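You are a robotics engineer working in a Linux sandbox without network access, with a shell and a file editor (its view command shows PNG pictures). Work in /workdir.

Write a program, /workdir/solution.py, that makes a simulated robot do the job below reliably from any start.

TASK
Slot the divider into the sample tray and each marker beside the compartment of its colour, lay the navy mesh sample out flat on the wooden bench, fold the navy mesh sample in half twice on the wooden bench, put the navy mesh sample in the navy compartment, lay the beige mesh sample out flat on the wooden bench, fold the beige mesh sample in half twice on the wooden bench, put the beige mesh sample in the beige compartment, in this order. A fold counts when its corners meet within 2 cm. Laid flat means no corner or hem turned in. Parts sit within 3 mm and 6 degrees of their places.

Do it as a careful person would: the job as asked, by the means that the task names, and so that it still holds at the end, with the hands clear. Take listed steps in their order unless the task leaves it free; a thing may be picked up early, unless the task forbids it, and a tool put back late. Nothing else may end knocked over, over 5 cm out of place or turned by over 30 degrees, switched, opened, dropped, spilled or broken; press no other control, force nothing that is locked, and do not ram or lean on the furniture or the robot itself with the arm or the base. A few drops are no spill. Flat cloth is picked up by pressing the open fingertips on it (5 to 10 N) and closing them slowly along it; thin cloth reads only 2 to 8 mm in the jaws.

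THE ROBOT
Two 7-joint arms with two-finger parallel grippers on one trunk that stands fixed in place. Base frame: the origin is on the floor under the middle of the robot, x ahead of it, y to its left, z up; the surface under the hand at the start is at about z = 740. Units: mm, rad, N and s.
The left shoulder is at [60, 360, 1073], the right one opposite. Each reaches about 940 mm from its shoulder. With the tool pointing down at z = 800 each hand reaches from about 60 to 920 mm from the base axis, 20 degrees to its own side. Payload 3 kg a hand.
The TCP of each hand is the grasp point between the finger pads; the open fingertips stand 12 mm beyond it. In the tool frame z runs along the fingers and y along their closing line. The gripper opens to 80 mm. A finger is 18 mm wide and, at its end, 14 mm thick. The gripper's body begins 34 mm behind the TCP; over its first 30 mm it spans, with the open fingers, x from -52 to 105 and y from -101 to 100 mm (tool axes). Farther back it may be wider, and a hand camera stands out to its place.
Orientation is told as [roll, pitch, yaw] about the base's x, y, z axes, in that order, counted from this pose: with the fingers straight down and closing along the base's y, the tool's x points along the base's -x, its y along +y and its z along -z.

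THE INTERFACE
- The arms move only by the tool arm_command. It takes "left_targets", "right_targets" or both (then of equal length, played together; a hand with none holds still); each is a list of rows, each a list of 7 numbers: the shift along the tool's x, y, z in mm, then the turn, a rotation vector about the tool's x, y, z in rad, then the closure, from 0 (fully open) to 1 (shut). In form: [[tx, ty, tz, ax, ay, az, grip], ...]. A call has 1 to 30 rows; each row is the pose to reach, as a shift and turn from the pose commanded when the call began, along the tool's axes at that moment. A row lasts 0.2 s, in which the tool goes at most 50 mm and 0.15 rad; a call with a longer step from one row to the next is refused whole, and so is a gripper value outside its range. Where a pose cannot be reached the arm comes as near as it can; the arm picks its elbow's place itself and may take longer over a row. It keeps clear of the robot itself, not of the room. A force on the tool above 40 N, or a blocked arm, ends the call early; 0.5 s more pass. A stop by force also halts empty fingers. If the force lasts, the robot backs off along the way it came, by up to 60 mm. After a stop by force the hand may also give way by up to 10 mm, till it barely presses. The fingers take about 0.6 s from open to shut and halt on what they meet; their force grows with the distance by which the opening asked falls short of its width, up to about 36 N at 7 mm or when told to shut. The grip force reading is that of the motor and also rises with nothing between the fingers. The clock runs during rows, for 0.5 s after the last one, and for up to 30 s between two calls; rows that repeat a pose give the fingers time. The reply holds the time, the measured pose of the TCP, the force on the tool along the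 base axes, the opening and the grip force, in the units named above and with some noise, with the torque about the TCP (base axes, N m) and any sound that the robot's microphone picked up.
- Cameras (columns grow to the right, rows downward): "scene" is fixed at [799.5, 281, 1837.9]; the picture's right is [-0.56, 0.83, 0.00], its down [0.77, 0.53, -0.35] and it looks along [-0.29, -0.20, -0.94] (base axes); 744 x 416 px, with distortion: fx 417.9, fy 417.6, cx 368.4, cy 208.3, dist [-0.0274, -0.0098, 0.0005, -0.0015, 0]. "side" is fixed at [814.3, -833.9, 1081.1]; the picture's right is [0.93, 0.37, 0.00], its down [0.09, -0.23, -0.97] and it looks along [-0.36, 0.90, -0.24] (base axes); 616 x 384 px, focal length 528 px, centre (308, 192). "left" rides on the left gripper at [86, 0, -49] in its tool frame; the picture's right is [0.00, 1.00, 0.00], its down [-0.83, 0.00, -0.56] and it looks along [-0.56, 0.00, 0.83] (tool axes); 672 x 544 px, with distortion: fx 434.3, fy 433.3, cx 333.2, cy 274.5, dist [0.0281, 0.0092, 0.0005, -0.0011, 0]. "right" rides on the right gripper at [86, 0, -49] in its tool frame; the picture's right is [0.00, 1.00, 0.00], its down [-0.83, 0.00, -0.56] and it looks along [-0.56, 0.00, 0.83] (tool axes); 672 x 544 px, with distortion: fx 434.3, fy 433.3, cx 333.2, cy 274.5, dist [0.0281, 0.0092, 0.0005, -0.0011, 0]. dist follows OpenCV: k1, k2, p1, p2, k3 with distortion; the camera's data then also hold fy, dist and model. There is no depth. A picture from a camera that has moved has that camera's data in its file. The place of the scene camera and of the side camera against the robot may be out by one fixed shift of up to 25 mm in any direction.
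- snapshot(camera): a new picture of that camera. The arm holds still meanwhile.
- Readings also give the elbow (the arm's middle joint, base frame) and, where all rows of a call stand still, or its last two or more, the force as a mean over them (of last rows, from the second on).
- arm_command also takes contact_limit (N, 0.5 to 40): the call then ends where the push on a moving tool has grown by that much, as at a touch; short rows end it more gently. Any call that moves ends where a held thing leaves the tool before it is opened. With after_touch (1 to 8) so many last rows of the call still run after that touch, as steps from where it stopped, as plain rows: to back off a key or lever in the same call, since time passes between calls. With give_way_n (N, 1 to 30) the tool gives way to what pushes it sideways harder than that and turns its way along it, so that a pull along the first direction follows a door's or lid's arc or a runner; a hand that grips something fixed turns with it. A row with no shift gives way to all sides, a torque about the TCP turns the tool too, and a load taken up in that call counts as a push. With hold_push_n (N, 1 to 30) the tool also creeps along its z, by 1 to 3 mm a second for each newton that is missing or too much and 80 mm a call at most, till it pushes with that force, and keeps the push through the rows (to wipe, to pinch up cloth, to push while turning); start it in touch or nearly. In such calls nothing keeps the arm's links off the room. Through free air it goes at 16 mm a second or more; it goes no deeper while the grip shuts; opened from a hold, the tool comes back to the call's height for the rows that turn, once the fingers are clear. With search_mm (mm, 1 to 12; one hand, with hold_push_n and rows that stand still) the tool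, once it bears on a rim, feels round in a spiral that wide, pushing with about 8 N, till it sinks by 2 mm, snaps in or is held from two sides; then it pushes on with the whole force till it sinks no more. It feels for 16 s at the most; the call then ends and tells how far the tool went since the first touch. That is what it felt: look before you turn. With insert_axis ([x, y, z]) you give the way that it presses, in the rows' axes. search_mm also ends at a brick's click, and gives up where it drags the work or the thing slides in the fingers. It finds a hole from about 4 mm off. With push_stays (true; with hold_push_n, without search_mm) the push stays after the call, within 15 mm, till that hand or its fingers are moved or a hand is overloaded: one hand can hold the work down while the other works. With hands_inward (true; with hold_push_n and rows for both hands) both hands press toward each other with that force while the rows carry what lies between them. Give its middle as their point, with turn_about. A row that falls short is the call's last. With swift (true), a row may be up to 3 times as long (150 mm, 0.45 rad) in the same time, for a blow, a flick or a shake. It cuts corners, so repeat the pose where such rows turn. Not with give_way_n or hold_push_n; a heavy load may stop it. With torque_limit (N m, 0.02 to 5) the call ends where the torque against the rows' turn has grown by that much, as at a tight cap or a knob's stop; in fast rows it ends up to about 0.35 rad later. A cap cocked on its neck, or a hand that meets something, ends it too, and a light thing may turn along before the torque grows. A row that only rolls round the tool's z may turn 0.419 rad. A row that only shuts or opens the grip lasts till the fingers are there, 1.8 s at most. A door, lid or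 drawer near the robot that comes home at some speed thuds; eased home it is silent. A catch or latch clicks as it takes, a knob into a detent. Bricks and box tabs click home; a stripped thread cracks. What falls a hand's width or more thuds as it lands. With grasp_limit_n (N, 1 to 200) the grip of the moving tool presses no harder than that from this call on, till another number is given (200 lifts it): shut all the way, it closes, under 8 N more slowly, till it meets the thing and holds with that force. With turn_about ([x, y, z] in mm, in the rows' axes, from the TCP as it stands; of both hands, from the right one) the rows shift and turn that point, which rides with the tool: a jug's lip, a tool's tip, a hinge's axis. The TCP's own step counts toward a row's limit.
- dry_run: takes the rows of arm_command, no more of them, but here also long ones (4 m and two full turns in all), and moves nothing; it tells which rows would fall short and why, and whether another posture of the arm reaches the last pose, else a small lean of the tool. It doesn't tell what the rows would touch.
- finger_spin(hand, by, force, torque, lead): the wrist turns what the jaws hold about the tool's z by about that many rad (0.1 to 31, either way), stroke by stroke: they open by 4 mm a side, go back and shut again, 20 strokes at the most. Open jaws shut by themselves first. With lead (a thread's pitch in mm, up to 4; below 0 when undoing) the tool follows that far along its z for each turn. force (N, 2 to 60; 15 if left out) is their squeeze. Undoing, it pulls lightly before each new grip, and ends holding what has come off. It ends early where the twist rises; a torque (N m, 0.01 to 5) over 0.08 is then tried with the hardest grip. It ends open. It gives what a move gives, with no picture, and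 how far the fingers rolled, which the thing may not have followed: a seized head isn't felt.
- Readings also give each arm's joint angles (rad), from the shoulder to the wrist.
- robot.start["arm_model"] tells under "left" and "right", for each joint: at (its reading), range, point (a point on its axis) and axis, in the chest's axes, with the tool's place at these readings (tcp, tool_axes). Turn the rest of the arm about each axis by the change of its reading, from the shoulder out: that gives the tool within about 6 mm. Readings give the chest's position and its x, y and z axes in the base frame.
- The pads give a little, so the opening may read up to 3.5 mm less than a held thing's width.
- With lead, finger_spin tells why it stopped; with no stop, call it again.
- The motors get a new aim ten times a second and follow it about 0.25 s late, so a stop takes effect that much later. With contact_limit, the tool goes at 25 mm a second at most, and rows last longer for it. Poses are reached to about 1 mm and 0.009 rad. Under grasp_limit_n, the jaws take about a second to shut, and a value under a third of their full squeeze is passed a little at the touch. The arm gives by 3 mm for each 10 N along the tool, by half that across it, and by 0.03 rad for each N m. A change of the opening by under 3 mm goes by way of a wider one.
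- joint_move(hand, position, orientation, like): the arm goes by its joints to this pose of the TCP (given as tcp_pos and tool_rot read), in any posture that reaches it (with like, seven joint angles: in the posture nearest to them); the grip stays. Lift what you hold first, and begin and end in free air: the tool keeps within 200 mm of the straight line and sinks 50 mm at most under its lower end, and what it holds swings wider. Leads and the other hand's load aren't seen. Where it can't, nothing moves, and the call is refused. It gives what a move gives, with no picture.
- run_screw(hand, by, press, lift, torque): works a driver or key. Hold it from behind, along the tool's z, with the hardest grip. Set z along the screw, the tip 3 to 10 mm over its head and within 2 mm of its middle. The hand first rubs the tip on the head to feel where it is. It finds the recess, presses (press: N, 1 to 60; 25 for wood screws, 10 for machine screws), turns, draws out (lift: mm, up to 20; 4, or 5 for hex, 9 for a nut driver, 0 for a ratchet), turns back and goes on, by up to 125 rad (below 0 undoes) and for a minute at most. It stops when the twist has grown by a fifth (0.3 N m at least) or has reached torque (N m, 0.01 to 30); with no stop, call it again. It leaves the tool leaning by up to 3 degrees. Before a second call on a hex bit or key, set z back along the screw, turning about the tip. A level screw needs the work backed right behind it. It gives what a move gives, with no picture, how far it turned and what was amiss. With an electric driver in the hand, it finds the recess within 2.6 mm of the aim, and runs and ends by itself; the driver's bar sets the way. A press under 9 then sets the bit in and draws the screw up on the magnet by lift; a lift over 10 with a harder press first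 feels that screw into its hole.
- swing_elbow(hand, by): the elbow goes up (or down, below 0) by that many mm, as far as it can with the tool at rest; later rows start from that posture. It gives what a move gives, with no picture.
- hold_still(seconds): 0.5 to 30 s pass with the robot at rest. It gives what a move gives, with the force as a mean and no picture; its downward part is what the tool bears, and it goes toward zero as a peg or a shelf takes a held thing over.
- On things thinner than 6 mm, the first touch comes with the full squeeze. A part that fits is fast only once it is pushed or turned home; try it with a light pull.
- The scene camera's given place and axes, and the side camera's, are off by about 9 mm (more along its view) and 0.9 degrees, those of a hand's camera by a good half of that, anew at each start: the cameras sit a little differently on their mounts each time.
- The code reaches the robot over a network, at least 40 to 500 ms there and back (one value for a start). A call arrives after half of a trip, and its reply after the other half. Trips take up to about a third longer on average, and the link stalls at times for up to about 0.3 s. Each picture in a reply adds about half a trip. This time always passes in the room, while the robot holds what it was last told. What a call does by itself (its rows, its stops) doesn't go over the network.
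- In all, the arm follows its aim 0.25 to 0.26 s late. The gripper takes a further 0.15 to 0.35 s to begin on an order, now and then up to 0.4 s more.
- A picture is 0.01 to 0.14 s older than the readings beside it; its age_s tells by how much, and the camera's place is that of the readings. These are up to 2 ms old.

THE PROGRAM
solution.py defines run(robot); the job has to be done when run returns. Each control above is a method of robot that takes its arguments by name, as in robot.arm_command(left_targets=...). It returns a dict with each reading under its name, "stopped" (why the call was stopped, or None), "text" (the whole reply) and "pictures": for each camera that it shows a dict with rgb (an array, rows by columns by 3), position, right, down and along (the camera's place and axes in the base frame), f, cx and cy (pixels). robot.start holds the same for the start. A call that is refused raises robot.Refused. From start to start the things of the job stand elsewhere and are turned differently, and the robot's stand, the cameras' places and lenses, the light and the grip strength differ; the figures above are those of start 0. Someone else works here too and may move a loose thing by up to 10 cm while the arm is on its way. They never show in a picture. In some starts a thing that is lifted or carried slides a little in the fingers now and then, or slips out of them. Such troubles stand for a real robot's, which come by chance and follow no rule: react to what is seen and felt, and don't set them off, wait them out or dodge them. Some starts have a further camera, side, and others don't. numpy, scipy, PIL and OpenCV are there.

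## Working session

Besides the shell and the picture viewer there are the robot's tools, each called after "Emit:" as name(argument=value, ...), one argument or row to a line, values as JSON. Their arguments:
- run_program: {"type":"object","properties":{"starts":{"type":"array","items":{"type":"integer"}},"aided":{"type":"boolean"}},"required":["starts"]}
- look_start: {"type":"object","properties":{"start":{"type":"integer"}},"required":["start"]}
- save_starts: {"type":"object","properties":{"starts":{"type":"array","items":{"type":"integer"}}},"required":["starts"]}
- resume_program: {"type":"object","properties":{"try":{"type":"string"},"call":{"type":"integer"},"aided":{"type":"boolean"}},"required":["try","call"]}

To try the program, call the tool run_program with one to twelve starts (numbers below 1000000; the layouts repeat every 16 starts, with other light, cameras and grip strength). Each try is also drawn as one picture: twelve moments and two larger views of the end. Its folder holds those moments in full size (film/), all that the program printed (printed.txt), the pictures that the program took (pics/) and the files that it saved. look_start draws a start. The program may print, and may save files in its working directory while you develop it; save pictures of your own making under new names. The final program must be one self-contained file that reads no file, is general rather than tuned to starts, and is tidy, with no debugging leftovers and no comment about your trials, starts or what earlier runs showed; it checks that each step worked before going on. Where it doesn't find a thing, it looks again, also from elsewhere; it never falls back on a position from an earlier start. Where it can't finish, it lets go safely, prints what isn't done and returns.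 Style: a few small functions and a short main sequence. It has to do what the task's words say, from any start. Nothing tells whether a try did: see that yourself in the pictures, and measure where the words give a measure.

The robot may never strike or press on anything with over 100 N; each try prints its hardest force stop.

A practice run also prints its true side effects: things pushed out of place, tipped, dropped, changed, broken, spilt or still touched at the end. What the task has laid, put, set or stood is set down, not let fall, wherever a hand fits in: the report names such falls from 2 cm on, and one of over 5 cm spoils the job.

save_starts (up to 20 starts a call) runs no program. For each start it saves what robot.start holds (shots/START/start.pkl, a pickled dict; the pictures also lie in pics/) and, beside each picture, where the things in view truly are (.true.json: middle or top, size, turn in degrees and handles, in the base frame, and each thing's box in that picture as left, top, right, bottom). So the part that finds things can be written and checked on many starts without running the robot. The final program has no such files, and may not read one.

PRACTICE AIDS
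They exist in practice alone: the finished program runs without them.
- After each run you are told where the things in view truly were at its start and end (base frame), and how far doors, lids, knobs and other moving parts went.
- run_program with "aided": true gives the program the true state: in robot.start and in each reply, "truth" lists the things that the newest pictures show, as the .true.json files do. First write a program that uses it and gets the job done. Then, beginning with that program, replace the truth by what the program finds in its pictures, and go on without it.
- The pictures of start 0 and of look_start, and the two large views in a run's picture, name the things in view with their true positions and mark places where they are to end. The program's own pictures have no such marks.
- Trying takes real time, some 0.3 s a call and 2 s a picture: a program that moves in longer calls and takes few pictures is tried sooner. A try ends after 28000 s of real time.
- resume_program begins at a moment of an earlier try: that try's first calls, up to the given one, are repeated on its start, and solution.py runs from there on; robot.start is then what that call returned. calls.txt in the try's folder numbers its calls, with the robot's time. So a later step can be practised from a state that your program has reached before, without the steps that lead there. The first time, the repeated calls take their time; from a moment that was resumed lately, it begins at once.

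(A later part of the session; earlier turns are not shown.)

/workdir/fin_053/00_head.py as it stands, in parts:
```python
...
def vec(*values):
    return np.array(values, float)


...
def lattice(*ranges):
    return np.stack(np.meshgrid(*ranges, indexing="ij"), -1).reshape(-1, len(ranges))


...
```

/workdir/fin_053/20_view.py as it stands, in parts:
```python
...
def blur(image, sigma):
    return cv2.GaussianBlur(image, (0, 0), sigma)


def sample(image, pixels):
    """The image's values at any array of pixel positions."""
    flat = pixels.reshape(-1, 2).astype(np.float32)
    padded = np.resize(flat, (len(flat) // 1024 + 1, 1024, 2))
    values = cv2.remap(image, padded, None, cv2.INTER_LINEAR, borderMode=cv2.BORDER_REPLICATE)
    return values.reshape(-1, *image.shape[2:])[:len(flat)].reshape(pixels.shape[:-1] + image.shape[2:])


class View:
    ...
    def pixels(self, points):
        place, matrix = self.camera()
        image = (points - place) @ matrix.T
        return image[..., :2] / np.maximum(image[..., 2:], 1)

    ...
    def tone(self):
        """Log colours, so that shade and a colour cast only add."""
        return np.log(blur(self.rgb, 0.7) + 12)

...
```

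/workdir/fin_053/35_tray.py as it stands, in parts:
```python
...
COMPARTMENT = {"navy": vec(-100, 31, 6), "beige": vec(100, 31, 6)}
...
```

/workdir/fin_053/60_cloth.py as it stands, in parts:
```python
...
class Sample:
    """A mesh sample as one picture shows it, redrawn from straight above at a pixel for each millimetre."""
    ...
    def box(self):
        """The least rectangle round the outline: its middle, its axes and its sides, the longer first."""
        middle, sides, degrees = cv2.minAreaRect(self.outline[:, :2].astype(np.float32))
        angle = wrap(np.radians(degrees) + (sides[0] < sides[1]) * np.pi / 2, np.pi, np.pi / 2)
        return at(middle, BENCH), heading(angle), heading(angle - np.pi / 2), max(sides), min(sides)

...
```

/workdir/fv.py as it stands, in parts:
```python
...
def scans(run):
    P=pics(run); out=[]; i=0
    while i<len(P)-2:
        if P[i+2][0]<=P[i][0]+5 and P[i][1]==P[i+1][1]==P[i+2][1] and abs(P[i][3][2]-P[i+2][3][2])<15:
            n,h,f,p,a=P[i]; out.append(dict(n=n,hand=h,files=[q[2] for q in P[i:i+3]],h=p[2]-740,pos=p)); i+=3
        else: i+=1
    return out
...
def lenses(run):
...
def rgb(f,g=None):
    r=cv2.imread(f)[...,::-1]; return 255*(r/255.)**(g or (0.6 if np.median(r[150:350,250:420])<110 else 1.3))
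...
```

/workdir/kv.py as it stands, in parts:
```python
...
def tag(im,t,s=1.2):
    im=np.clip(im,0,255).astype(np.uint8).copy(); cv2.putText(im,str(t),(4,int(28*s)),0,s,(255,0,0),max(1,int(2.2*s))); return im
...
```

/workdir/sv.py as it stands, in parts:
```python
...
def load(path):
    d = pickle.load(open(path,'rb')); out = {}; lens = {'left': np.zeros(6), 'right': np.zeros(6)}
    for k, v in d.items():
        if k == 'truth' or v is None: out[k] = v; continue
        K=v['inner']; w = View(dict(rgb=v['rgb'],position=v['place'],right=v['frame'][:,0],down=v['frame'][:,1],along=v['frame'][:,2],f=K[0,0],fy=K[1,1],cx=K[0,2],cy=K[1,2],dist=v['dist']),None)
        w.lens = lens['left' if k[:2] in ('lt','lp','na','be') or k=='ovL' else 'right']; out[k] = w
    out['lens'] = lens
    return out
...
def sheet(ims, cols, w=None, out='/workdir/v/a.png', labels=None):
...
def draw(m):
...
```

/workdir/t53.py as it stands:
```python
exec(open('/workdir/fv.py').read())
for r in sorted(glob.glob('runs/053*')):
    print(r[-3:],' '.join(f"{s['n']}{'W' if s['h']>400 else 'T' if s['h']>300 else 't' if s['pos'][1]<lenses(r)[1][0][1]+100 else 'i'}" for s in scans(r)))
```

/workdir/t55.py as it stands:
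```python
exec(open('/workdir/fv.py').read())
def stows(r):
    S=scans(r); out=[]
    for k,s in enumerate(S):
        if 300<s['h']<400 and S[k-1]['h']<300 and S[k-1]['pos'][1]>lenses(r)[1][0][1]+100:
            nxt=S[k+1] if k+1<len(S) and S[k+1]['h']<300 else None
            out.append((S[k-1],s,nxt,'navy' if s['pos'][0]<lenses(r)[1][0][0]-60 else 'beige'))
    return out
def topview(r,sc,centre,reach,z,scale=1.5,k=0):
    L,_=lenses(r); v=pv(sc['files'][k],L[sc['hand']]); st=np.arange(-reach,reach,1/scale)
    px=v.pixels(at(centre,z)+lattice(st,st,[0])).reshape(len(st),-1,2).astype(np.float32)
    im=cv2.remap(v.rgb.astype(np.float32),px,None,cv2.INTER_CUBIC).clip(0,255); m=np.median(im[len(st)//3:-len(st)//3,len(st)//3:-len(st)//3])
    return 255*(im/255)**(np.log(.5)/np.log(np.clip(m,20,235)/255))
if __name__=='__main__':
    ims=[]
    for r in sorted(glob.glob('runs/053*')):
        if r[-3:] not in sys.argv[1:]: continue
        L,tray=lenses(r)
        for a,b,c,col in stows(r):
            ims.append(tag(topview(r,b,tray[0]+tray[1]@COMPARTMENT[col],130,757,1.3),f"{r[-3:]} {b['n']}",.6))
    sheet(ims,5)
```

View /workdir/v/a.png

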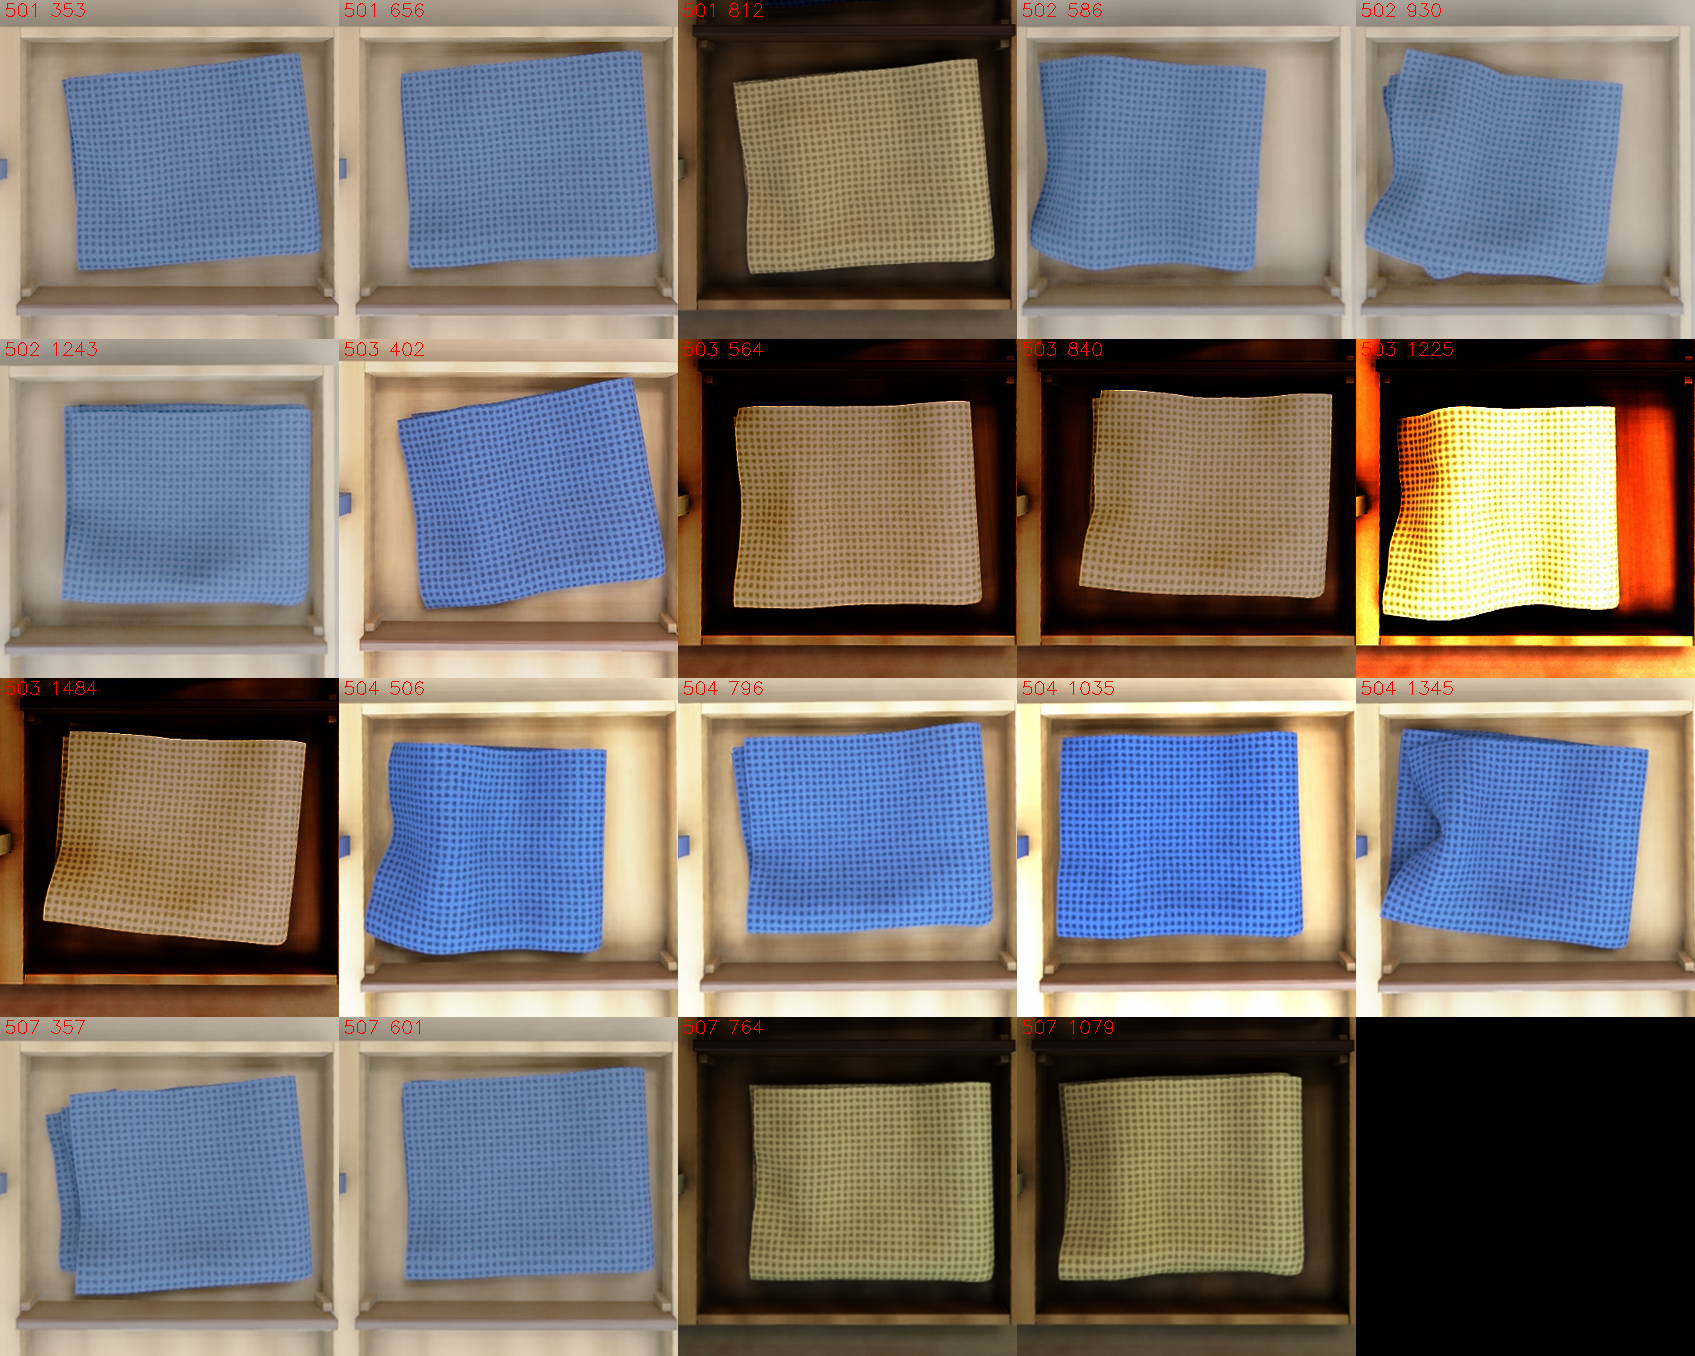

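```bash
cd /workdir; cat > t56.py <<'EOF'
exec(open('/workdir/t55.py').read().split("if __name__")[0])
for r in sorted(glob.glob('runs/053*'))[int(sys.argv[1])::2]:
    L,tray=lenses(r); out=[]
    for a,b,c,col in stows(r):
        ctr=tray[0]+tray[1]@COMPARTMENT[col]
        m=Sample([pv(f,L['right']) for f in b['files']],col,ctr,135,759)
        p=Sample([pv(f,L[a['hand']]) for f in a['files']],col,a['pos']+[70,50,0],135,754)
        out.append(dict(n=b['n'],col=col,h=m.height,mask=m.mask,im=draw(m),ph=p.height,pim=draw(p),box=m.box(),ctr=ctr))
    pickle.dump(out,open(r+'/stows.pkl','wb'))
EOF
export OMP_NUM_THREADS=1; (python3 t56.py 0 & python3 t56.py 1; wait); cat > t57.py <<'EOF'
exec(open('/workdir/fv.py').read())
def cm(h,lo,sp): return cv2.applyColorMap((np.clip((h-lo)/sp,0,1)*255).astype(np.uint8),cv2.COLORMAP_TURBO)[...,::-1]
ims=[]
for r in sorted(glob.glob('runs/053*')):
    for s in pickle.load(open(r+'/stows.pkl','rb')):
        ims.append(tag(cm(s['h'],746,45)[20:-20,5:-5],f"{r[-3:]} {s['n']} {s['col'][0]}",.6))
sheet(ims,6)
EOF
python3 t57.py
```

```text
(no output)
```

View /workdir/v/a.png

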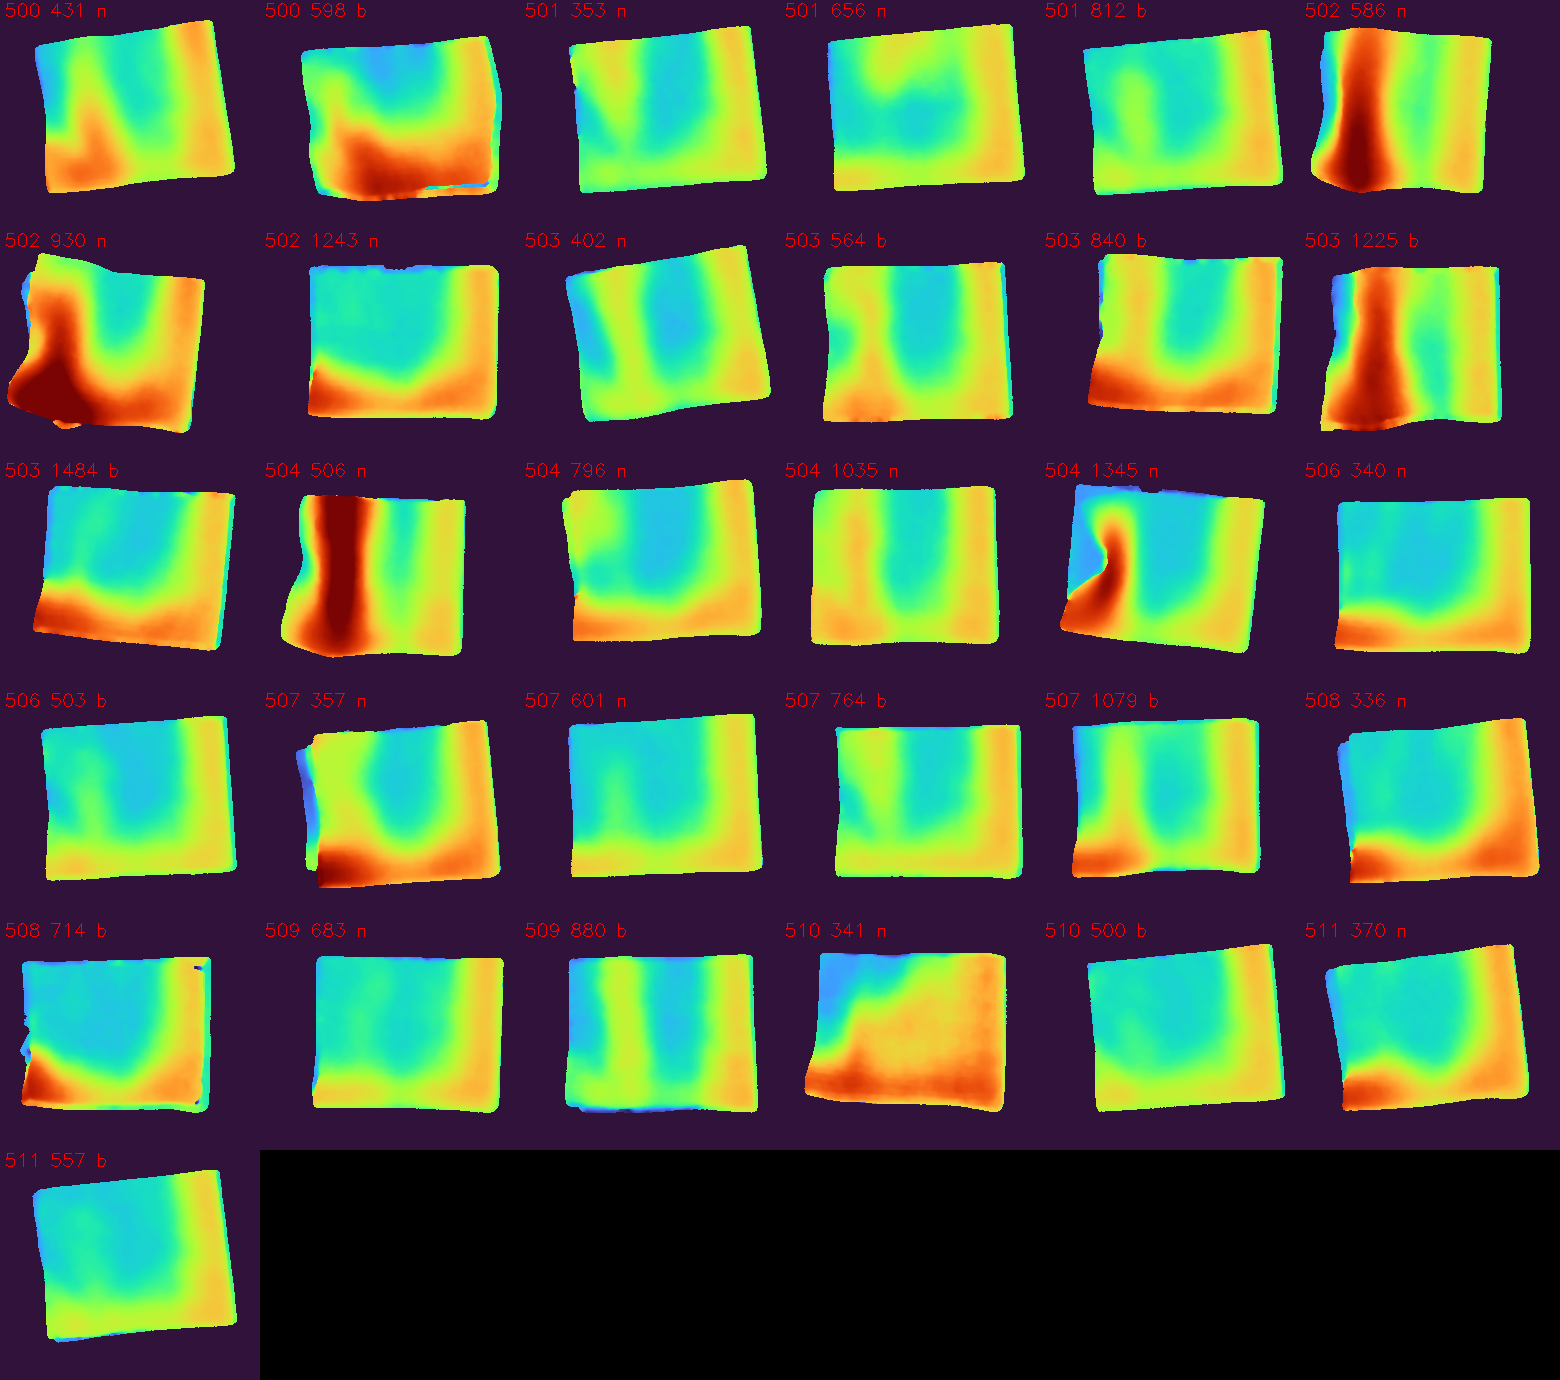

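```bash
cd /workdir; cat exp/h1.py; grep -n "def stow" -A45 lib_052/70_fold.py | head -80; grep -h -E "^(variant|trial|result|repair)" runs/052_*/log.txt | head -5; cat t41.py | head -30
```

```text
V4 = {'A': (56, 25, 0, 0), 'B': (45, 14, 0, 0), 'C': (45, 8, 0.3, 0), 'D': (40, 9, 0, 1)}
def smooth_out(f, end, floor, how):
    arms, axes = f.arms, tool(bearing(end.legs[0]))
    if how == 'drag':
        spot = at(end.point + [60, 112] @ end.legs, floor + TIP + 12)
        arms.move('right', gap=60); axes = tool(bearing(end.legs[0]) + np.pi / 2)
        if arms.travel('right', spot + UP * 35, axes):
            arms.touch('right', spot); arms.move('right', rows=3, hold_push_n=4)
            arms.glide({'right': [(arms.pos('right') + end.legs[1] * 24,)]}, step=4, hold_push_n=4)
            f.release(['right'], 60)
    else:
        spot = at(end.point + [70, 68] @ end.legs, floor + TIP + 55)
        if arms.travel('right', spot, axes): f.let_spring({'right': -end.legs[1]}, floor + 9)
def measure(f, colour, tag, g, h, nf):
    whole = f.see(colour, 330, nf - BENCH + 13); end = f.inspect(colour, g, h, 4, nf)
    log('SHUTTLE', tag, NOB[0] + 1, nf - BENCH, end and (end.point - g) @ h.T, end and whole.sides(end.point, end.legs), vec(*whole.box()[3:]))
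    oblique(f, colour, g)
    return end
def shuttle(f, colour, end, names):
    floor = BENCH; bench = (end.point.copy(), np.eye(3)[:2]); f.cell.check_tray()
    centre, frame = f.cell.tray; home = frame.T[:2] * np.sign(frame[0, 0])
    for i, n in enumerate(names):
        goal = centre + frame @ COMPARTMENT[['navy', 'beige'][(i // 2 + startno() // 16) % 2]] - [78, 99] @ home
        P['free4'] = V4[n]
        g, h, nf = (goal, home, BENCH + 6) if floor == BENCH else (*bench, BENCH)
        if not f.carry_stack(colour, end.point, end.legs, floor, g, h, nf):
            log('SHUTTLE', n, 'nopinch'); return
        end = measure(f, colour, n, g, h, nf)
        for how in ('drag', 'spring')[::1 if (i + startno()) % 3 else -1]:
            if end and end.humped:
                smooth_out(f, end, nf, how); end = measure(f, colour, how, end.point + h[1] * 15 * (how == 'drag'), h, nf)
        if not end or span(end.inset) > 30 or end.humped: return
        floor = nf
@guarded
def run(robot):
    global LIMIT; LIMIT = 1900
    k = startno(); P.update(tol1=19, tol2=30, tol3=25); colour = 'navy'
    cell = Cell(robot); cell.survey_tray(); cell.survey_left()
    for j, name in enumerate(NAME): cell.slot(name, list(NAME)[j + 1:])
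    log('RIGID', time.time() - robot.t0); f = Folder(cell)
    hem = f.lay_flat(colour)
    if k // 16 == 25:
        s = f.see(colour); f.slide(s, s.long_hems()[0], 1.5 if k % 2 else -1.5); hem = f.lay_flat(colour)
    log('FLAT', colour, time.time() - robot.t0)
    strip = f.fold_first(colour, hem); log('STRIP', bool(strip))
    stack = strip and f.fold_second(colour, *strip); log('STACK', bool(stack))
    j = [403, 407, 410, 411, 419, 423, 426, 427, 435, 439, 442, 443].index(k)
    if stack: shuttle(f, colour, stack, 'ABCD'[(j + j // 4) % 4] * 9)
567:    def stow(self, colour, stack):
568-        """Lays the folded sample into its compartment; tells whether it lies there, still folded."""
569-        self.cell.check_tray()
570-        centre, frame = self.cell.tray
571-        home = frame.T[:2] * np.sign(frame[0, 0])
572-        goal = centre + frame @ COMPARTMENT[colour] - [78, 99] @ home
573-        for floor in (BENCH, BENCH + 6, BENCH + 6):
574-            if not self.carry_stack(colour, stack.point, stack.legs, floor, goal, home, BENCH + 6):
575-                return False
576-            sample = self.see(colour, 330, 19)
577-            inside = abs((sample.lifted(sample.outline[::10]) - centre) @ frame - COMPARTMENT[colour])[:, :2].max(0)
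578-            stack = self.inspect(colour, goal, home, 4, BENCH + 6)
579-            log('stowed', inside, np.percentile(sample.height[sample.mask], [20, 50, 99]) - BENCH, stack and (stack.point - goal) @ home.T,
580-                'sides', stack and sample.sides(stack.point, stack.legs), 'box', vec(*sample.box()[3:]))
581-            oblique(self, colour, goal)
582-            if not stack:
583-                return False
584-            if not stack.humped and span(stack.inset) < P['tol3'] and (inside < [100, 120]).all() \
585-                    and abs(sample.sides(stack.point, stack.legs)[1] - LONG / 2 - 1) < 8:
586-                return True
587-        return False
588-
589-    def finish(self, colour):
590-        """Lays a sample flat, folds it twice and stows it; begins anew where a step comes out badly."""
591-        while True:
592-            hem = self.lay_flat(colour)
593-            log('FLAT', colour, time.time() - self.arms.robot.t0)
594-            strip = self.fold_first(colour, hem)
595-            log('STRIP', bool(strip))
596-            stack = strip and self.fold_second(colour, *strip)
597-            log('STACK', bool(stack))
598-            if stack and self.stow(colour, stack):
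599-                log('STOWED', colour, time.time() - self.arms.robot.t0)
600-                return
601-
602-
# obliques of chosen starts: t41.py RUN cols w starts...
exec(open('kv.py').read()); import sys
ims=[]
for k in sys.argv[4:]:
    r=f'runs/{sys.argv[1]}_start{k}'
    for l in lines(r):
        if l.startswith('oblique'):
            n=int(l.split()[1]); ims.append(tag(crop(f'{r}/ob{n:02d}.pkl',(130,380,150,520),(296,200)),r[-3:]+' ob%d'%n,0.7))
sheet(ims,int(sys.argv[2]),w=int(sys.argv[3])); print(len(ims))
```

```bash
cd /workdir; grep -n "def carry_stack" -A32 lib_052/70_fold.py; grep -n "def let_spring" -A18 lib_052/70_fold.py; for r in runs/052_*; do echo "== ${r: -3}"; grep -E "^(SHUTTLE|standing|spring|inspect|pinched)" $r/log.txt | awk '/SHUTTLE/{f=1} {a[NR]=$0} END{for(i=1;i<=NR;i++) if(a[i]~/SHUTTLE/){print substr(a[i-1],1,90) " | " substr(a[i],9,70)}}'; done
```

```text
543:    def carry_stack(self, colour, corner, legs, floor, goal, home, new_floor):
544-        """Takes the folded sample by its open end and lays it with its open corner at a goal; tells whether it got there."""
545-        arms = self.arms
546-        held = self.pinch_end("right", colour, corner, legs, 4, floor)
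547-        if held is None:
548-            return False
549-        start, axes = arms.pos("right"), tool(bearing(home[0]))
550-        high, back, tilt, spring = P['free4']
551-        end = at(goal + held @ home, start[2] + new_floor - floor)
552-        self.last_seen[colour] = goal + [75, 95] @ home
553-        way = [(start + legs[1] * along + UP * rise,) for along, rise in ((10, 40), (50, 140), (60, 210))]
554-        way += [(end + home[1] * along + UP * rise, axes) for along, rise in ((88, 210), (88, 112))]
555-        if not arms.glide({"right": way}, step=28) or not self.holding():
556-            self.set_down()
557-            return False
558-        keep('hang%02d' % (NOB[0] + 1), arms.photo("right"))
559-        arms.glide({"right": [(end + home[1] * along + UP * rise, spin(-lean * home[0]) @ axes)
560-                              for along, rise, lean in ((48, 72, tilt / 2), (back + 8, high + 6, tilt), (back, high, tilt))]}, step=14)
561-        if spring:
562-            self.let_spring({"right": -1.9 * home[1]}, new_floor + 9)
563-        else:
564-            self.release(["right"], 80)
565-        return True
566-
567-    def stow(self, colour, stack):
568-        """Lays the folded sample into its compartment; tells whether it lies there, still folded."""
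569-        self.cell.check_tray()
570-        centre, frame = self.cell.tray
571-        home = frame.T[:2] * np.sign(frame[0, 0])
572-        goal = centre + frame @ COMPARTMENT[colour] - [78, 99] @ home
573-        for floor in (BENCH, BENCH + 6, BENCH + 6):
574-            if not self.carry_stack(colour, stack.point, stack.legs, floor, goal, home, BENCH + 6):
575-                return False
215:    def let_spring(self, outward, floor):
216-        """Opens the fingers so that the pleats spring out; one that stays standing is taken up and let go again."""
217-        arms = self.arms
218-        starts = {hand: arms.pos(hand) + 20 * way for hand, way in outward.items()}
219-        for _ in range(4):
220-            arms.glide({hand: [(None, None, 76)] for hand in starts})
221-            arms.glide({hand: [(pos,), (at(pos, floor + TIP + 15),), (None, None, SHUT)] for hand, pos in starts.items()}, step=25, rows=3)
222-            standing = self.holding()
223-            log('spring', [arms.width(hand) for hand in starts])
224-            arms.glide({hand: [(at(pos - 4 * outward[hand], floor + TIP + 42),)] for hand, pos in starts.items()}, step=12)
225-            if not standing:
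226-                break
227-        self.release(starts, 76)
228-
229-    def unpinch(self, slides, gap, force):
230-        """The pinch in reverse: presses the fingertips on the cloth and opens them along it, which draws the pleat out."""
231-        arms = self.arms
232-        arms.glide({hand: [(None,)] for hand in slides}, rows=4, hold_push_n=force)
233-        arms.glide({hand: [(arms.pos(hand) + slide, None, gap)] for hand, slide in slides.items()}, rows=12, hold_push_n=force)
== 403
== 407
== 410
inspect 4 s14 beyond [1.0, 6.0] exp [6.0, 8.0] hump 6 z 14 15 turn 3 | C 2 6.0 [5.61, 2.82] [151.44, 189.72] [189.88, 157.44]
inspect 4 s16 beyond [-0.0, 4.0] exp [13.0, -6.0] hump 15 z 25 15 turn 6 | C 3 0.0 [14.06, -8.98] [154.88, 180.29] [188.87, 158.68]
inspect 4 s18 beyond [0.0, 4.0] exp [1.0, 3.0] hump 14 z 22 15 turn 5 | spring 4 0.0 [0.61, -0.86] [153.28, 181.83] [188.9, 158.55]
== 411
inspect 4 s14 beyond [-1.0, 7.0] exp [9.0, -3.0] hump 3 z 15 14 turn 1 | D 2 6.0 [10.26, -10.12] [153.0, 196.72] [200.45, 155.62]
inspect 4 s16 beyond [3.0, 7.0] exp [11.0, 15.0] hump 3 z 15 13 turn 2 | D 3 0.0 [7.2, 8.12] [152.1, 191.99] [193.62, 155.73]
inspect 4 s18 beyond [8.0, 4.0] exp [20.0, 1.0] hump 14 z 25 15 turn 9 | D 4 6.0 [12.23, -1.16] [154.89, 186.06] [193.28, 155.36]
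inspect 4 s20 beyond [12.0, 10.0] exp [26.0, -27.0] hump 10 z 15 15 turn 9 | D 5 0.0 [20.39, -34.46] [157.43, 187.47] [194.56, 157.81]
== 419
inspect 4 s09 beyond [-2.0, 27.0] exp [-2.0, 30.0] hump 4 z 13 14 turn 1 | B 2 6.0 [-0.19, 3.32] [153.8, 198.26] [195.0, 157.0]
inspect 4 s11 beyond [4.0, 13.0] exp [2.0, 10.0] hump 2 z 10 14 turn 2 | B 3 0.0 [-1.36, -2.58] [151.86, 197.37] [195.91, 155.23]
inspect 4 s13 beyond [12.0, 34.0] exp [16.0, 28.0] hump 11 z 20 15 turn 8 | B 4 6.0 [5.21, -5.93] [160.19, 199.08] [200.46, 156.35]
== 423
inspect 4 s10 beyond [-1.0, 8.0] exp [2.0, 26.0] hump 30 z 33 15 turn 0 | C 2 6.0 [3.3, 18.16] [155.11, 184.42] [191.47, 159.62]
inspect 4 s12 beyond [7.0, 75.0] exp [24.0, 40.0] hump 43 z 18 15 turn 12 | spring 3 6.0 [23.93, -31.25] [158.63, 171.33] [188.82, 163.41]
inspect 4 s14 beyond [2.0, 8.0] exp [-6.0, 15.0] hump 39 z 48 15 turn 2 | drag 4 6.0 [-8.19, 6.39] [151.42, 181.05] [188.6, 161.71]
== 426
inspect 4 s09 beyond [6.0, 9.0] exp [7.0, 12.0] hump 11 z 18 15 turn 1 | D 2 6.0 [0.29, 2.7] [155.53, 188.46] [189.56, 153.9]
inspect 4 s11 beyond [5.0, 10.0] exp [3.0, 14.0] hump 14 z 26 15 turn -5 | D 3 0.0 [-1.85, 3.45] [155.47, 183.54] [187.84, 154.33]
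inspect 4 s13 beyond [2.0, 12.0] exp [-0.0, 11.0] hump 11 z 15 15 turn -4 | D 4 6.0 [-2.77, -1.25] [154.22, 188.81] [190.1, 154.23]
inspect 4 s15 beyond [4.0, 5.0] exp [3.0, 2.0] hump 9 z 8 13 turn 0 | D 5 0.0 [-0.8, -3.02] [152.86, 185.0] [187.0, 154.0]
inspect 4 s17 beyond [-1.0, 10.0] exp [-3.0, 1.0] hump 11 z 13 15 turn -1 | D 6 6.0 [-2.64, -8.28] [154.05, 188.77] [190.21, 154.33]
== 427
== 435
inspect 4 s12 beyond [4.0, 16.0] exp [-10.0, 19.0] hump 3 z 13 12 turn -12 | C 2 6.0 [-12.97, 5.33] [148.6, 191.99] [188.62, 154.14]
inspect 4 s15 beyond [-0.0, 14.0] exp [-14.0, 20.0] hump 2 z 14 14 turn -7 | C 3 0.0 [-13.21, 7.71] [149.04, 192.34] [190.14, 154.78]
inspect 4 s17 beyond [-4.0, 27.0] exp [8.0, 7.0] hump 20 z 28 15 turn 7 | C 4 6.0 [13.76, -18.26] [154.21, 199.04] [195.79, 157.8]
inspect 4 s19 beyond [2.0, 23.0] exp [-3.0, 32.0] hump 3 z 13 12 turn 5 | drag 5 6.0 [-6.31, 8.8] [151.68, 200.04] [198.1, 156.59]
inspect 4 s21 beyond [17.0, 11.0] exp [14.0, 7.0] hump 2 z 15 13 turn 5 | C 6 0.0 [-2.31, -5.03] [164.23, 197.77] [195.03, 162.46]
== 439
inspect 4 s10 beyond [2.0, 7.0] exp [6.0, 8.0] hump 2 z 14 15 turn 5 | D 2 6.0 [3.54, 0.91] [155.76, 191.93] [192.26, 158.61]
inspect 4 s12 beyond [-1.0, 6.0] exp [18.0, -7.0] hump 5 z 12 15 turn 12 | D 3 0.0 [21.66, -9.07] [152.53, 193.18] [191.97, 157.65]
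inspect 4 s14 beyond [-2.0, 12.0] exp [12.0, 6.0] hump 3 z 12 15 turn 6 | D 4 6.0 [14.23, -5.18] [151.73, 194.81] [193.28, 158.01]
inspect 4 s16 beyond [-1.0, 5.0] exp [24.0, -9.0] hump 1 z 13 14 turn 16 | D 5 0.0 [27.15, -6.78] [157.31, 188.28] [191.94, 156.56]
== 442
inspect 4 s10 beyond [-1.0, 8.0] exp [3.0, 28.0] hump 11 z 17 15 turn -2 | A 2 6.0 [3.77, 19.95] [149.51, 186.05] [187.0, 154.0]
inspect 4 s12 beyond [-1.0, 5.0] exp [5.0, 29.0] hump 29 z 17 15 turn 3 | A 3 0.0 [4.38, 23.81] [155.7, 166.55] [177.02, 160.7]
== 443
inspect 4 s10 beyond [0.0, 34.0] exp [-5.0, 34.0] hump 2 z 12 13 turn 0 | B 2 6.0 [-5.41, 0.33] [159.56, 200.71] [197.99, 158.87]
```

```bash
cd /workdir
cat > t58.py <<'EOF'
exec(open('/workdir/fv.py').read())
r='runs/'+sys.argv[1]; a,b=map(int,sys.argv[2].split('-')); w=int(sys.argv[4])
sheet([tag(cv2.resize(rgb(s['files'][0]),(w,int(w*544/672)),interpolation=cv2.INTER_AREA),s['n'],.6) for s in scans(r) if a<=s['n']<=b],int(sys.argv[3]))
EOF
python3 t58.py 053_start505 0-720 6 270
```

```text
(no output)
```

View /workdir/v/a.png

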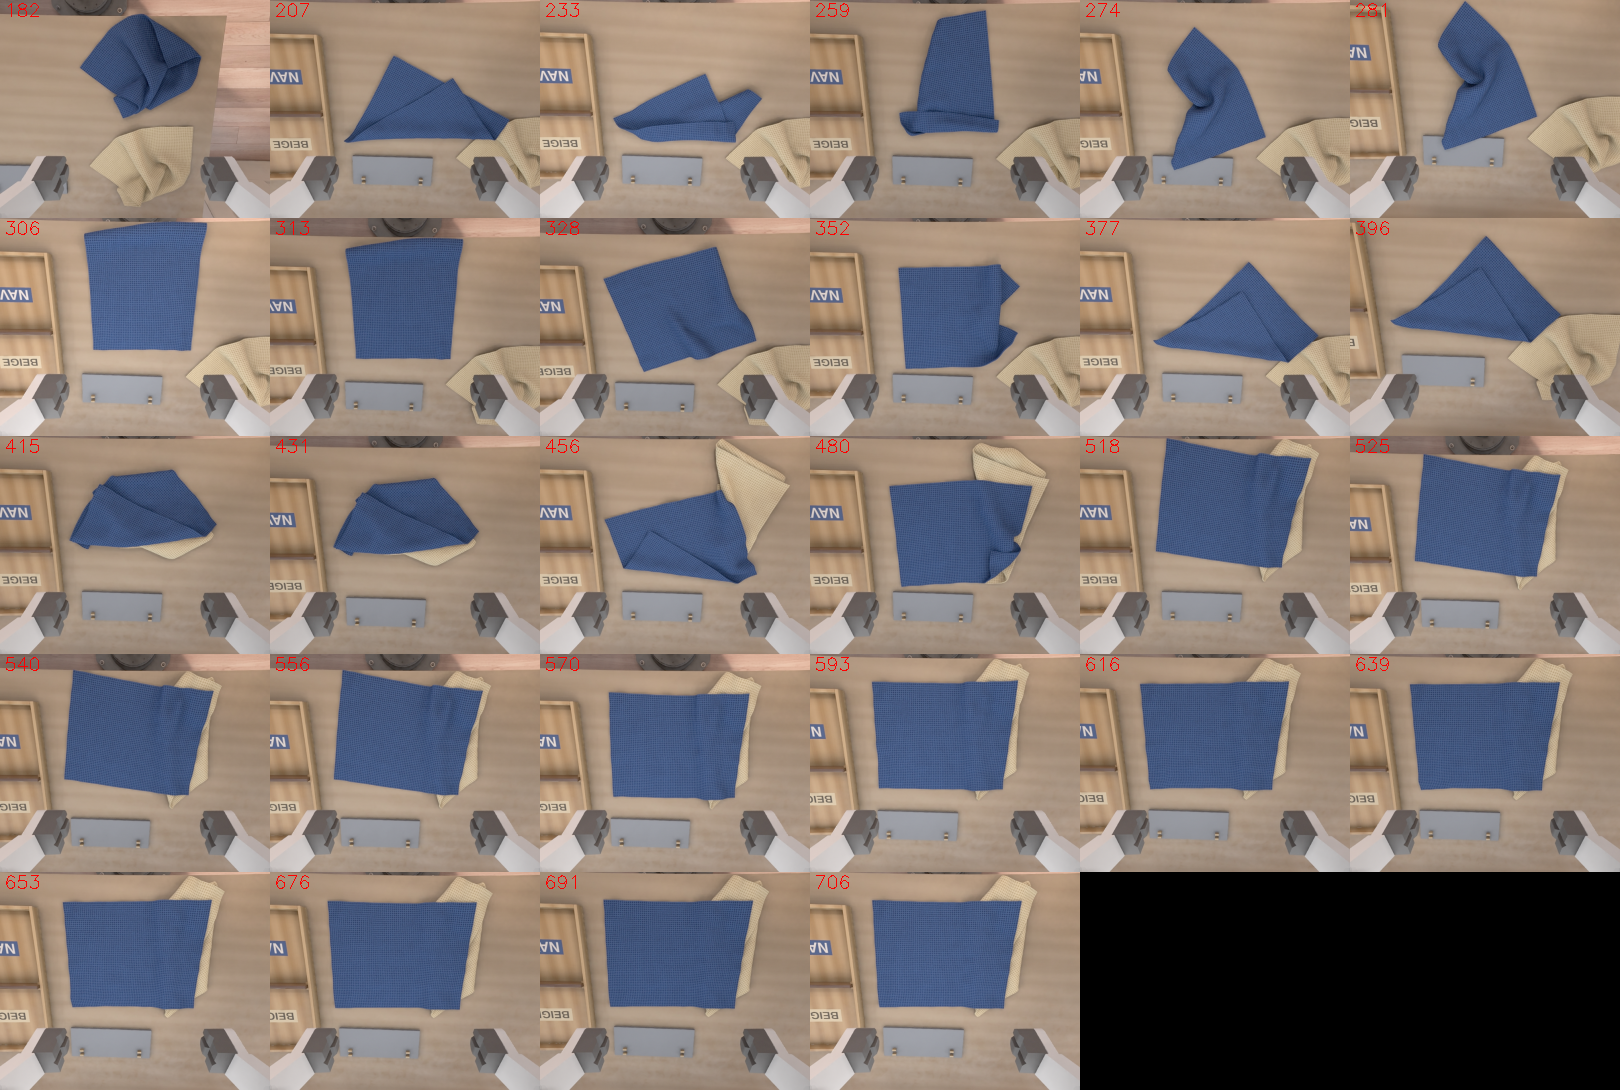

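```bash
cd /workdir; cat > t59.py <<'EOF'
exec(open('/workdir/fv.py').read())
ims=[]
for a in sys.argv[3:]:
    k,n=a.split(':'); r=f'runs/{sys.argv[1]}_start{k}'; s=[s for s in scans(r) if s['n']==int(n)][0]
    ims.append(tag(cv2.resize(rgb(s['files'][0])[40:440,130:630],(400,320),interpolation=cv2.INTER_AREA),a,.6))
sheet(ims,int(sys.argv[2]))
EOF
python3 t59.py 053 4 502:330 502:354 502:1472 508:470 508:1556 503:1492 508:722 510:349 500:606 501:361 504:804 504:1043; python3 t53.py | grep ^502 | tail -c 80
```

```text
T 1251t 1259W 1282W 1289W 1313W 1336W 1360W 1383W 1410W 1441i 1451i 1472i 1498i
```

View /workdir/v/a.png

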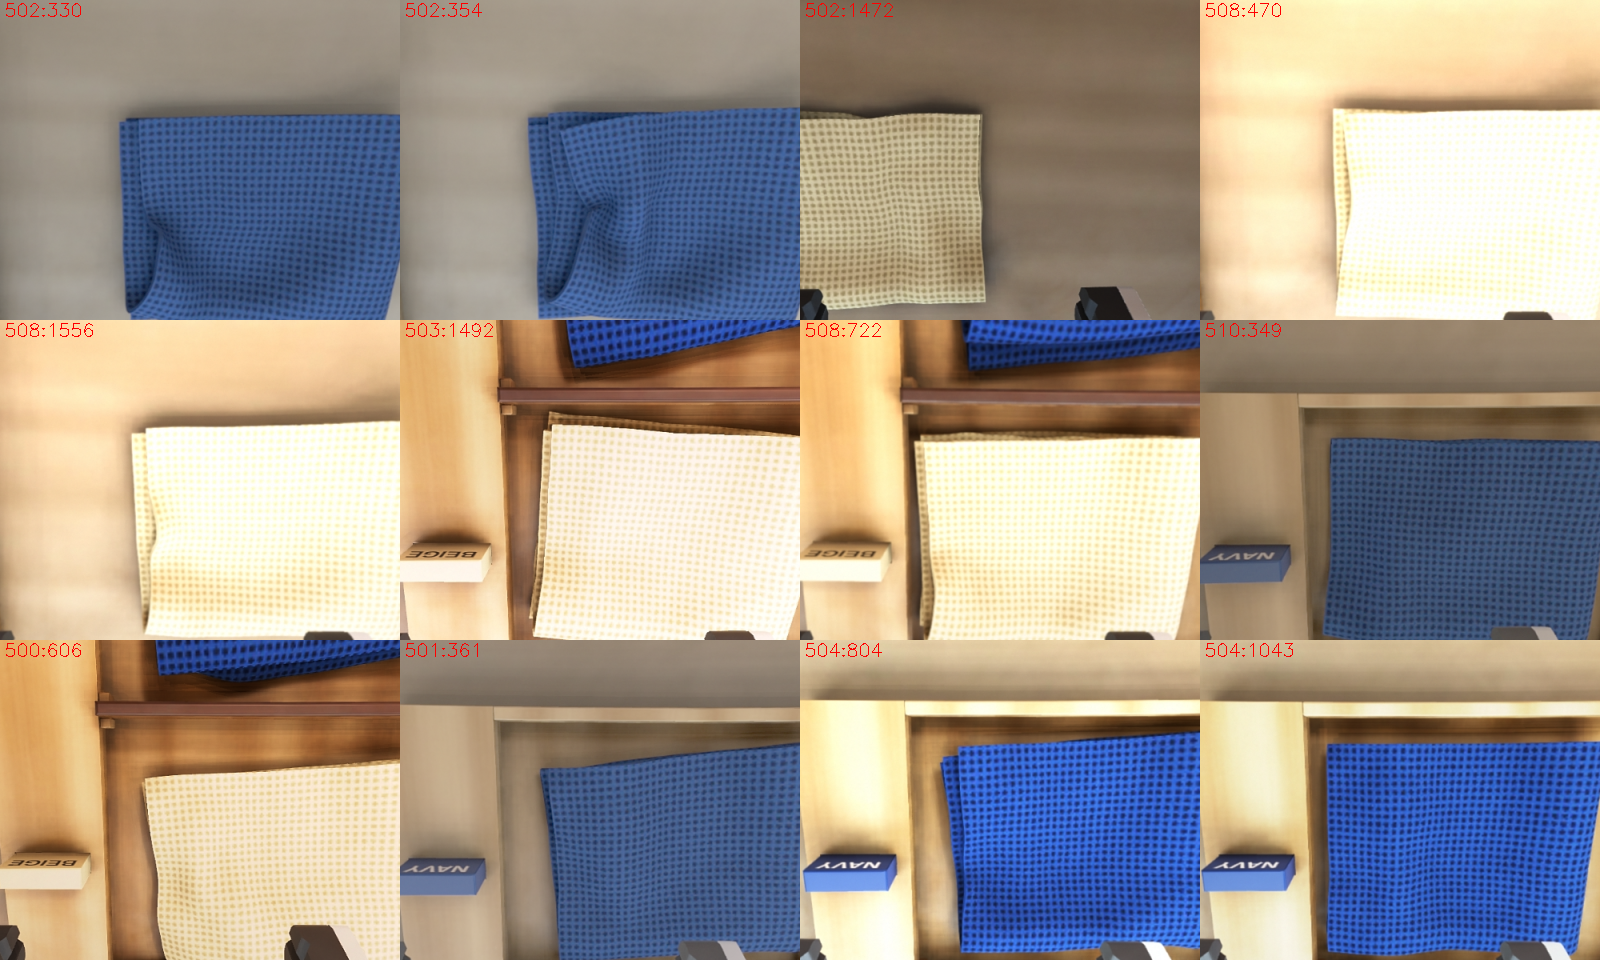

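```bash
cd /workdir; grep -n "def tone" -A14 fin/20_view.py; cat > t60.py <<'EOF'
exec(open('/workdir/fv.py').read())
import inspect as _i
def tc(view, point, legs, mode):
    steps = np.arange(-35, 90, 0.5)
    points = point + lattice(steps, steps).reshape(len(steps), -1, 2) @ legs
    inner=view.pixels(points[-110:, -110:]); clip=[np.mean(sample(view.rgb[...,k].astype(np.float32),inner)>250) for k in range(3)]
    grey = view.tone.mean(2) if mode==0 or max(clip)<0.02 else np.ascontiguousarray(view.tone[...,int(np.argmin(clip))]) if mode==1 else np.log(view.rgb[...,2].astype(np.float32)+12)
    def pattern(shift):
        image = sample(grey, view.pixels(points + shift)); return image - blur(image, 5)
    here, insets, score = pattern(0), lattice(*[np.arange(-25, 50)] * 2), 1
    power=blur(here ** 2, 6); norm=np.median(power[-110:, -110:])
    if mode and max(clip)>0.02: norm=np.percentile(power[-110:, -110:],50+45*min(1,3*min(clip)))
    for order in (1, -1):
        sigmas, shifts = (6, 2)[::order], lattice(np.arange(4, 7, 0.25), np.arange(-2, 3) * 0.4) @ legs[::order]
        breaks = np.min([cv2.GaussianBlur((here - pattern(shift)) ** 2, (0, 0), sigmas[0], None, sigmas[1]) for shift in shifts], 0)
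        breaks = np.sqrt(breaks / norm)
        breaks = np.clip(breaks - np.median(breaks[-110:, -110:]), 0, 0.55)
        lines = np.arange(4, 37, 4)[:, None] * lattice(np.linspace(-0.3, 0.3, 7), [1])[:, None, ::order]
        score = np.minimum(score, sample(breaks, 2 * (insets[:, None, None] + lines + 35)[..., ::-1]).mean(2).max(1))
    found = insets[score > 0.44]
    return np.round(clip,2).tolist(), None if not len(found) else (found[found.sum(1) > found.sum(1).max() - 3].mean(0) - 2.5).round().tolist()
for a in sys.argv[1:]:
    k,n=a.split(':'); r=f'runs/053_start{k}'; s=[s for s in scans(r) if s['n']==int(n)][0]; v=pv(s['files'][0],lenses(r)[0]['right'])
    slant=np.arccos(-v.frame[2,2])-0.13; spot=v.place+230*vec(np.sin(slant),0,-np.cos(slant))
    o=[tc(v,spot-[20,20,0],np.eye(3)[:2],m) for m in (0,1,2)]; print(a,o[0][0],[x[1] for x in o])
EOF
export OMP_NUM_THREADS=1; time (python3 t60.py 508:470 508:1556 503:1492 508:722 508:685 & python3 t60.py 503:1233 503:572 500:606 508:441 503:1456; wait)
```

```text
49:    def tone(self):
50-        """Log colours, so that shade and a colour cast only add."""
51-        return np.log(blur(self.rgb, 0.7) + 12)
52-
53-    @cached_property
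54-    def grain(self):
55-        """The direction of edges at a fine and a coarse scale, as vectors of the doubled angle."""
56-        colours = np.dstack([self.tone, 3.5 * self.rosy]).astype(np.float32)
57-        gx, gy = (cv2.Sobel(colours, -1, *order, scale=1 / 8) for order in ((1, 0), (0, 1)))
58-        xx, xy, yy = (gx * gx).sum(2), (gx * gy).sum(2), (gy * gy).sum(2)
59-        field = np.dstack([xx - yy, 2 * xy]) / (xx + yy + 0.012 ** 2 + 4 * np.median(xx + yy))[..., None]
60-        return blur(field, 0.8), blur(field, 3)
61-
62-    @cached_property
63-    def detail(self):
508:470 [1.0, 1.0, 0.65] [[46.0, -3.0], [46.0, -4.0], [46.0, -4.0]]
508:1556 [1.0, 0.96, 0.11] [[46.0, -4.0], [3.0, 14.0], [42.0, -8.0]]
503:1492 [0.8, 0.02, 0.0] [[29.0, -7.0], [1.0, 16.0], [2.0, 16.0]]
508:722 [0.99, 0.8, 0.0] [[-26.0, 46.0], [12.0, -0.0], [12.0, 0.0]]
508:685 [0.9, 0.38, 0.0] [[7.0, 13.0], [6.0, 13.0], [6.0, 13.0]]
503:1233 [0.0, 0.0, 0.0] [[30.0, 9.0], [30.0, 9.0], [30.0, 9.0]]
503:572 [0.0, 0.0, 0.0] [[12.0, 12.0], [12.0, 12.0], [12.0, 12.0]]
500:606 [0.05, 0.0, 0.0] [[24.0, 16.0], [25.0, 18.0], [24.0, 16.0]]
508:441 [1.0, 1.0, 0.54] [[14.0, 2.0], [14.0, 1.0], [13.0, 0.0]]
503:1456 [0.02, 0.0, 0.0] [[7.0, 21.0], [7.0, 21.0], [7.0, 21.0]]
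real	0m5.606s
user	0m10.823s
sys	0m0.166s
```

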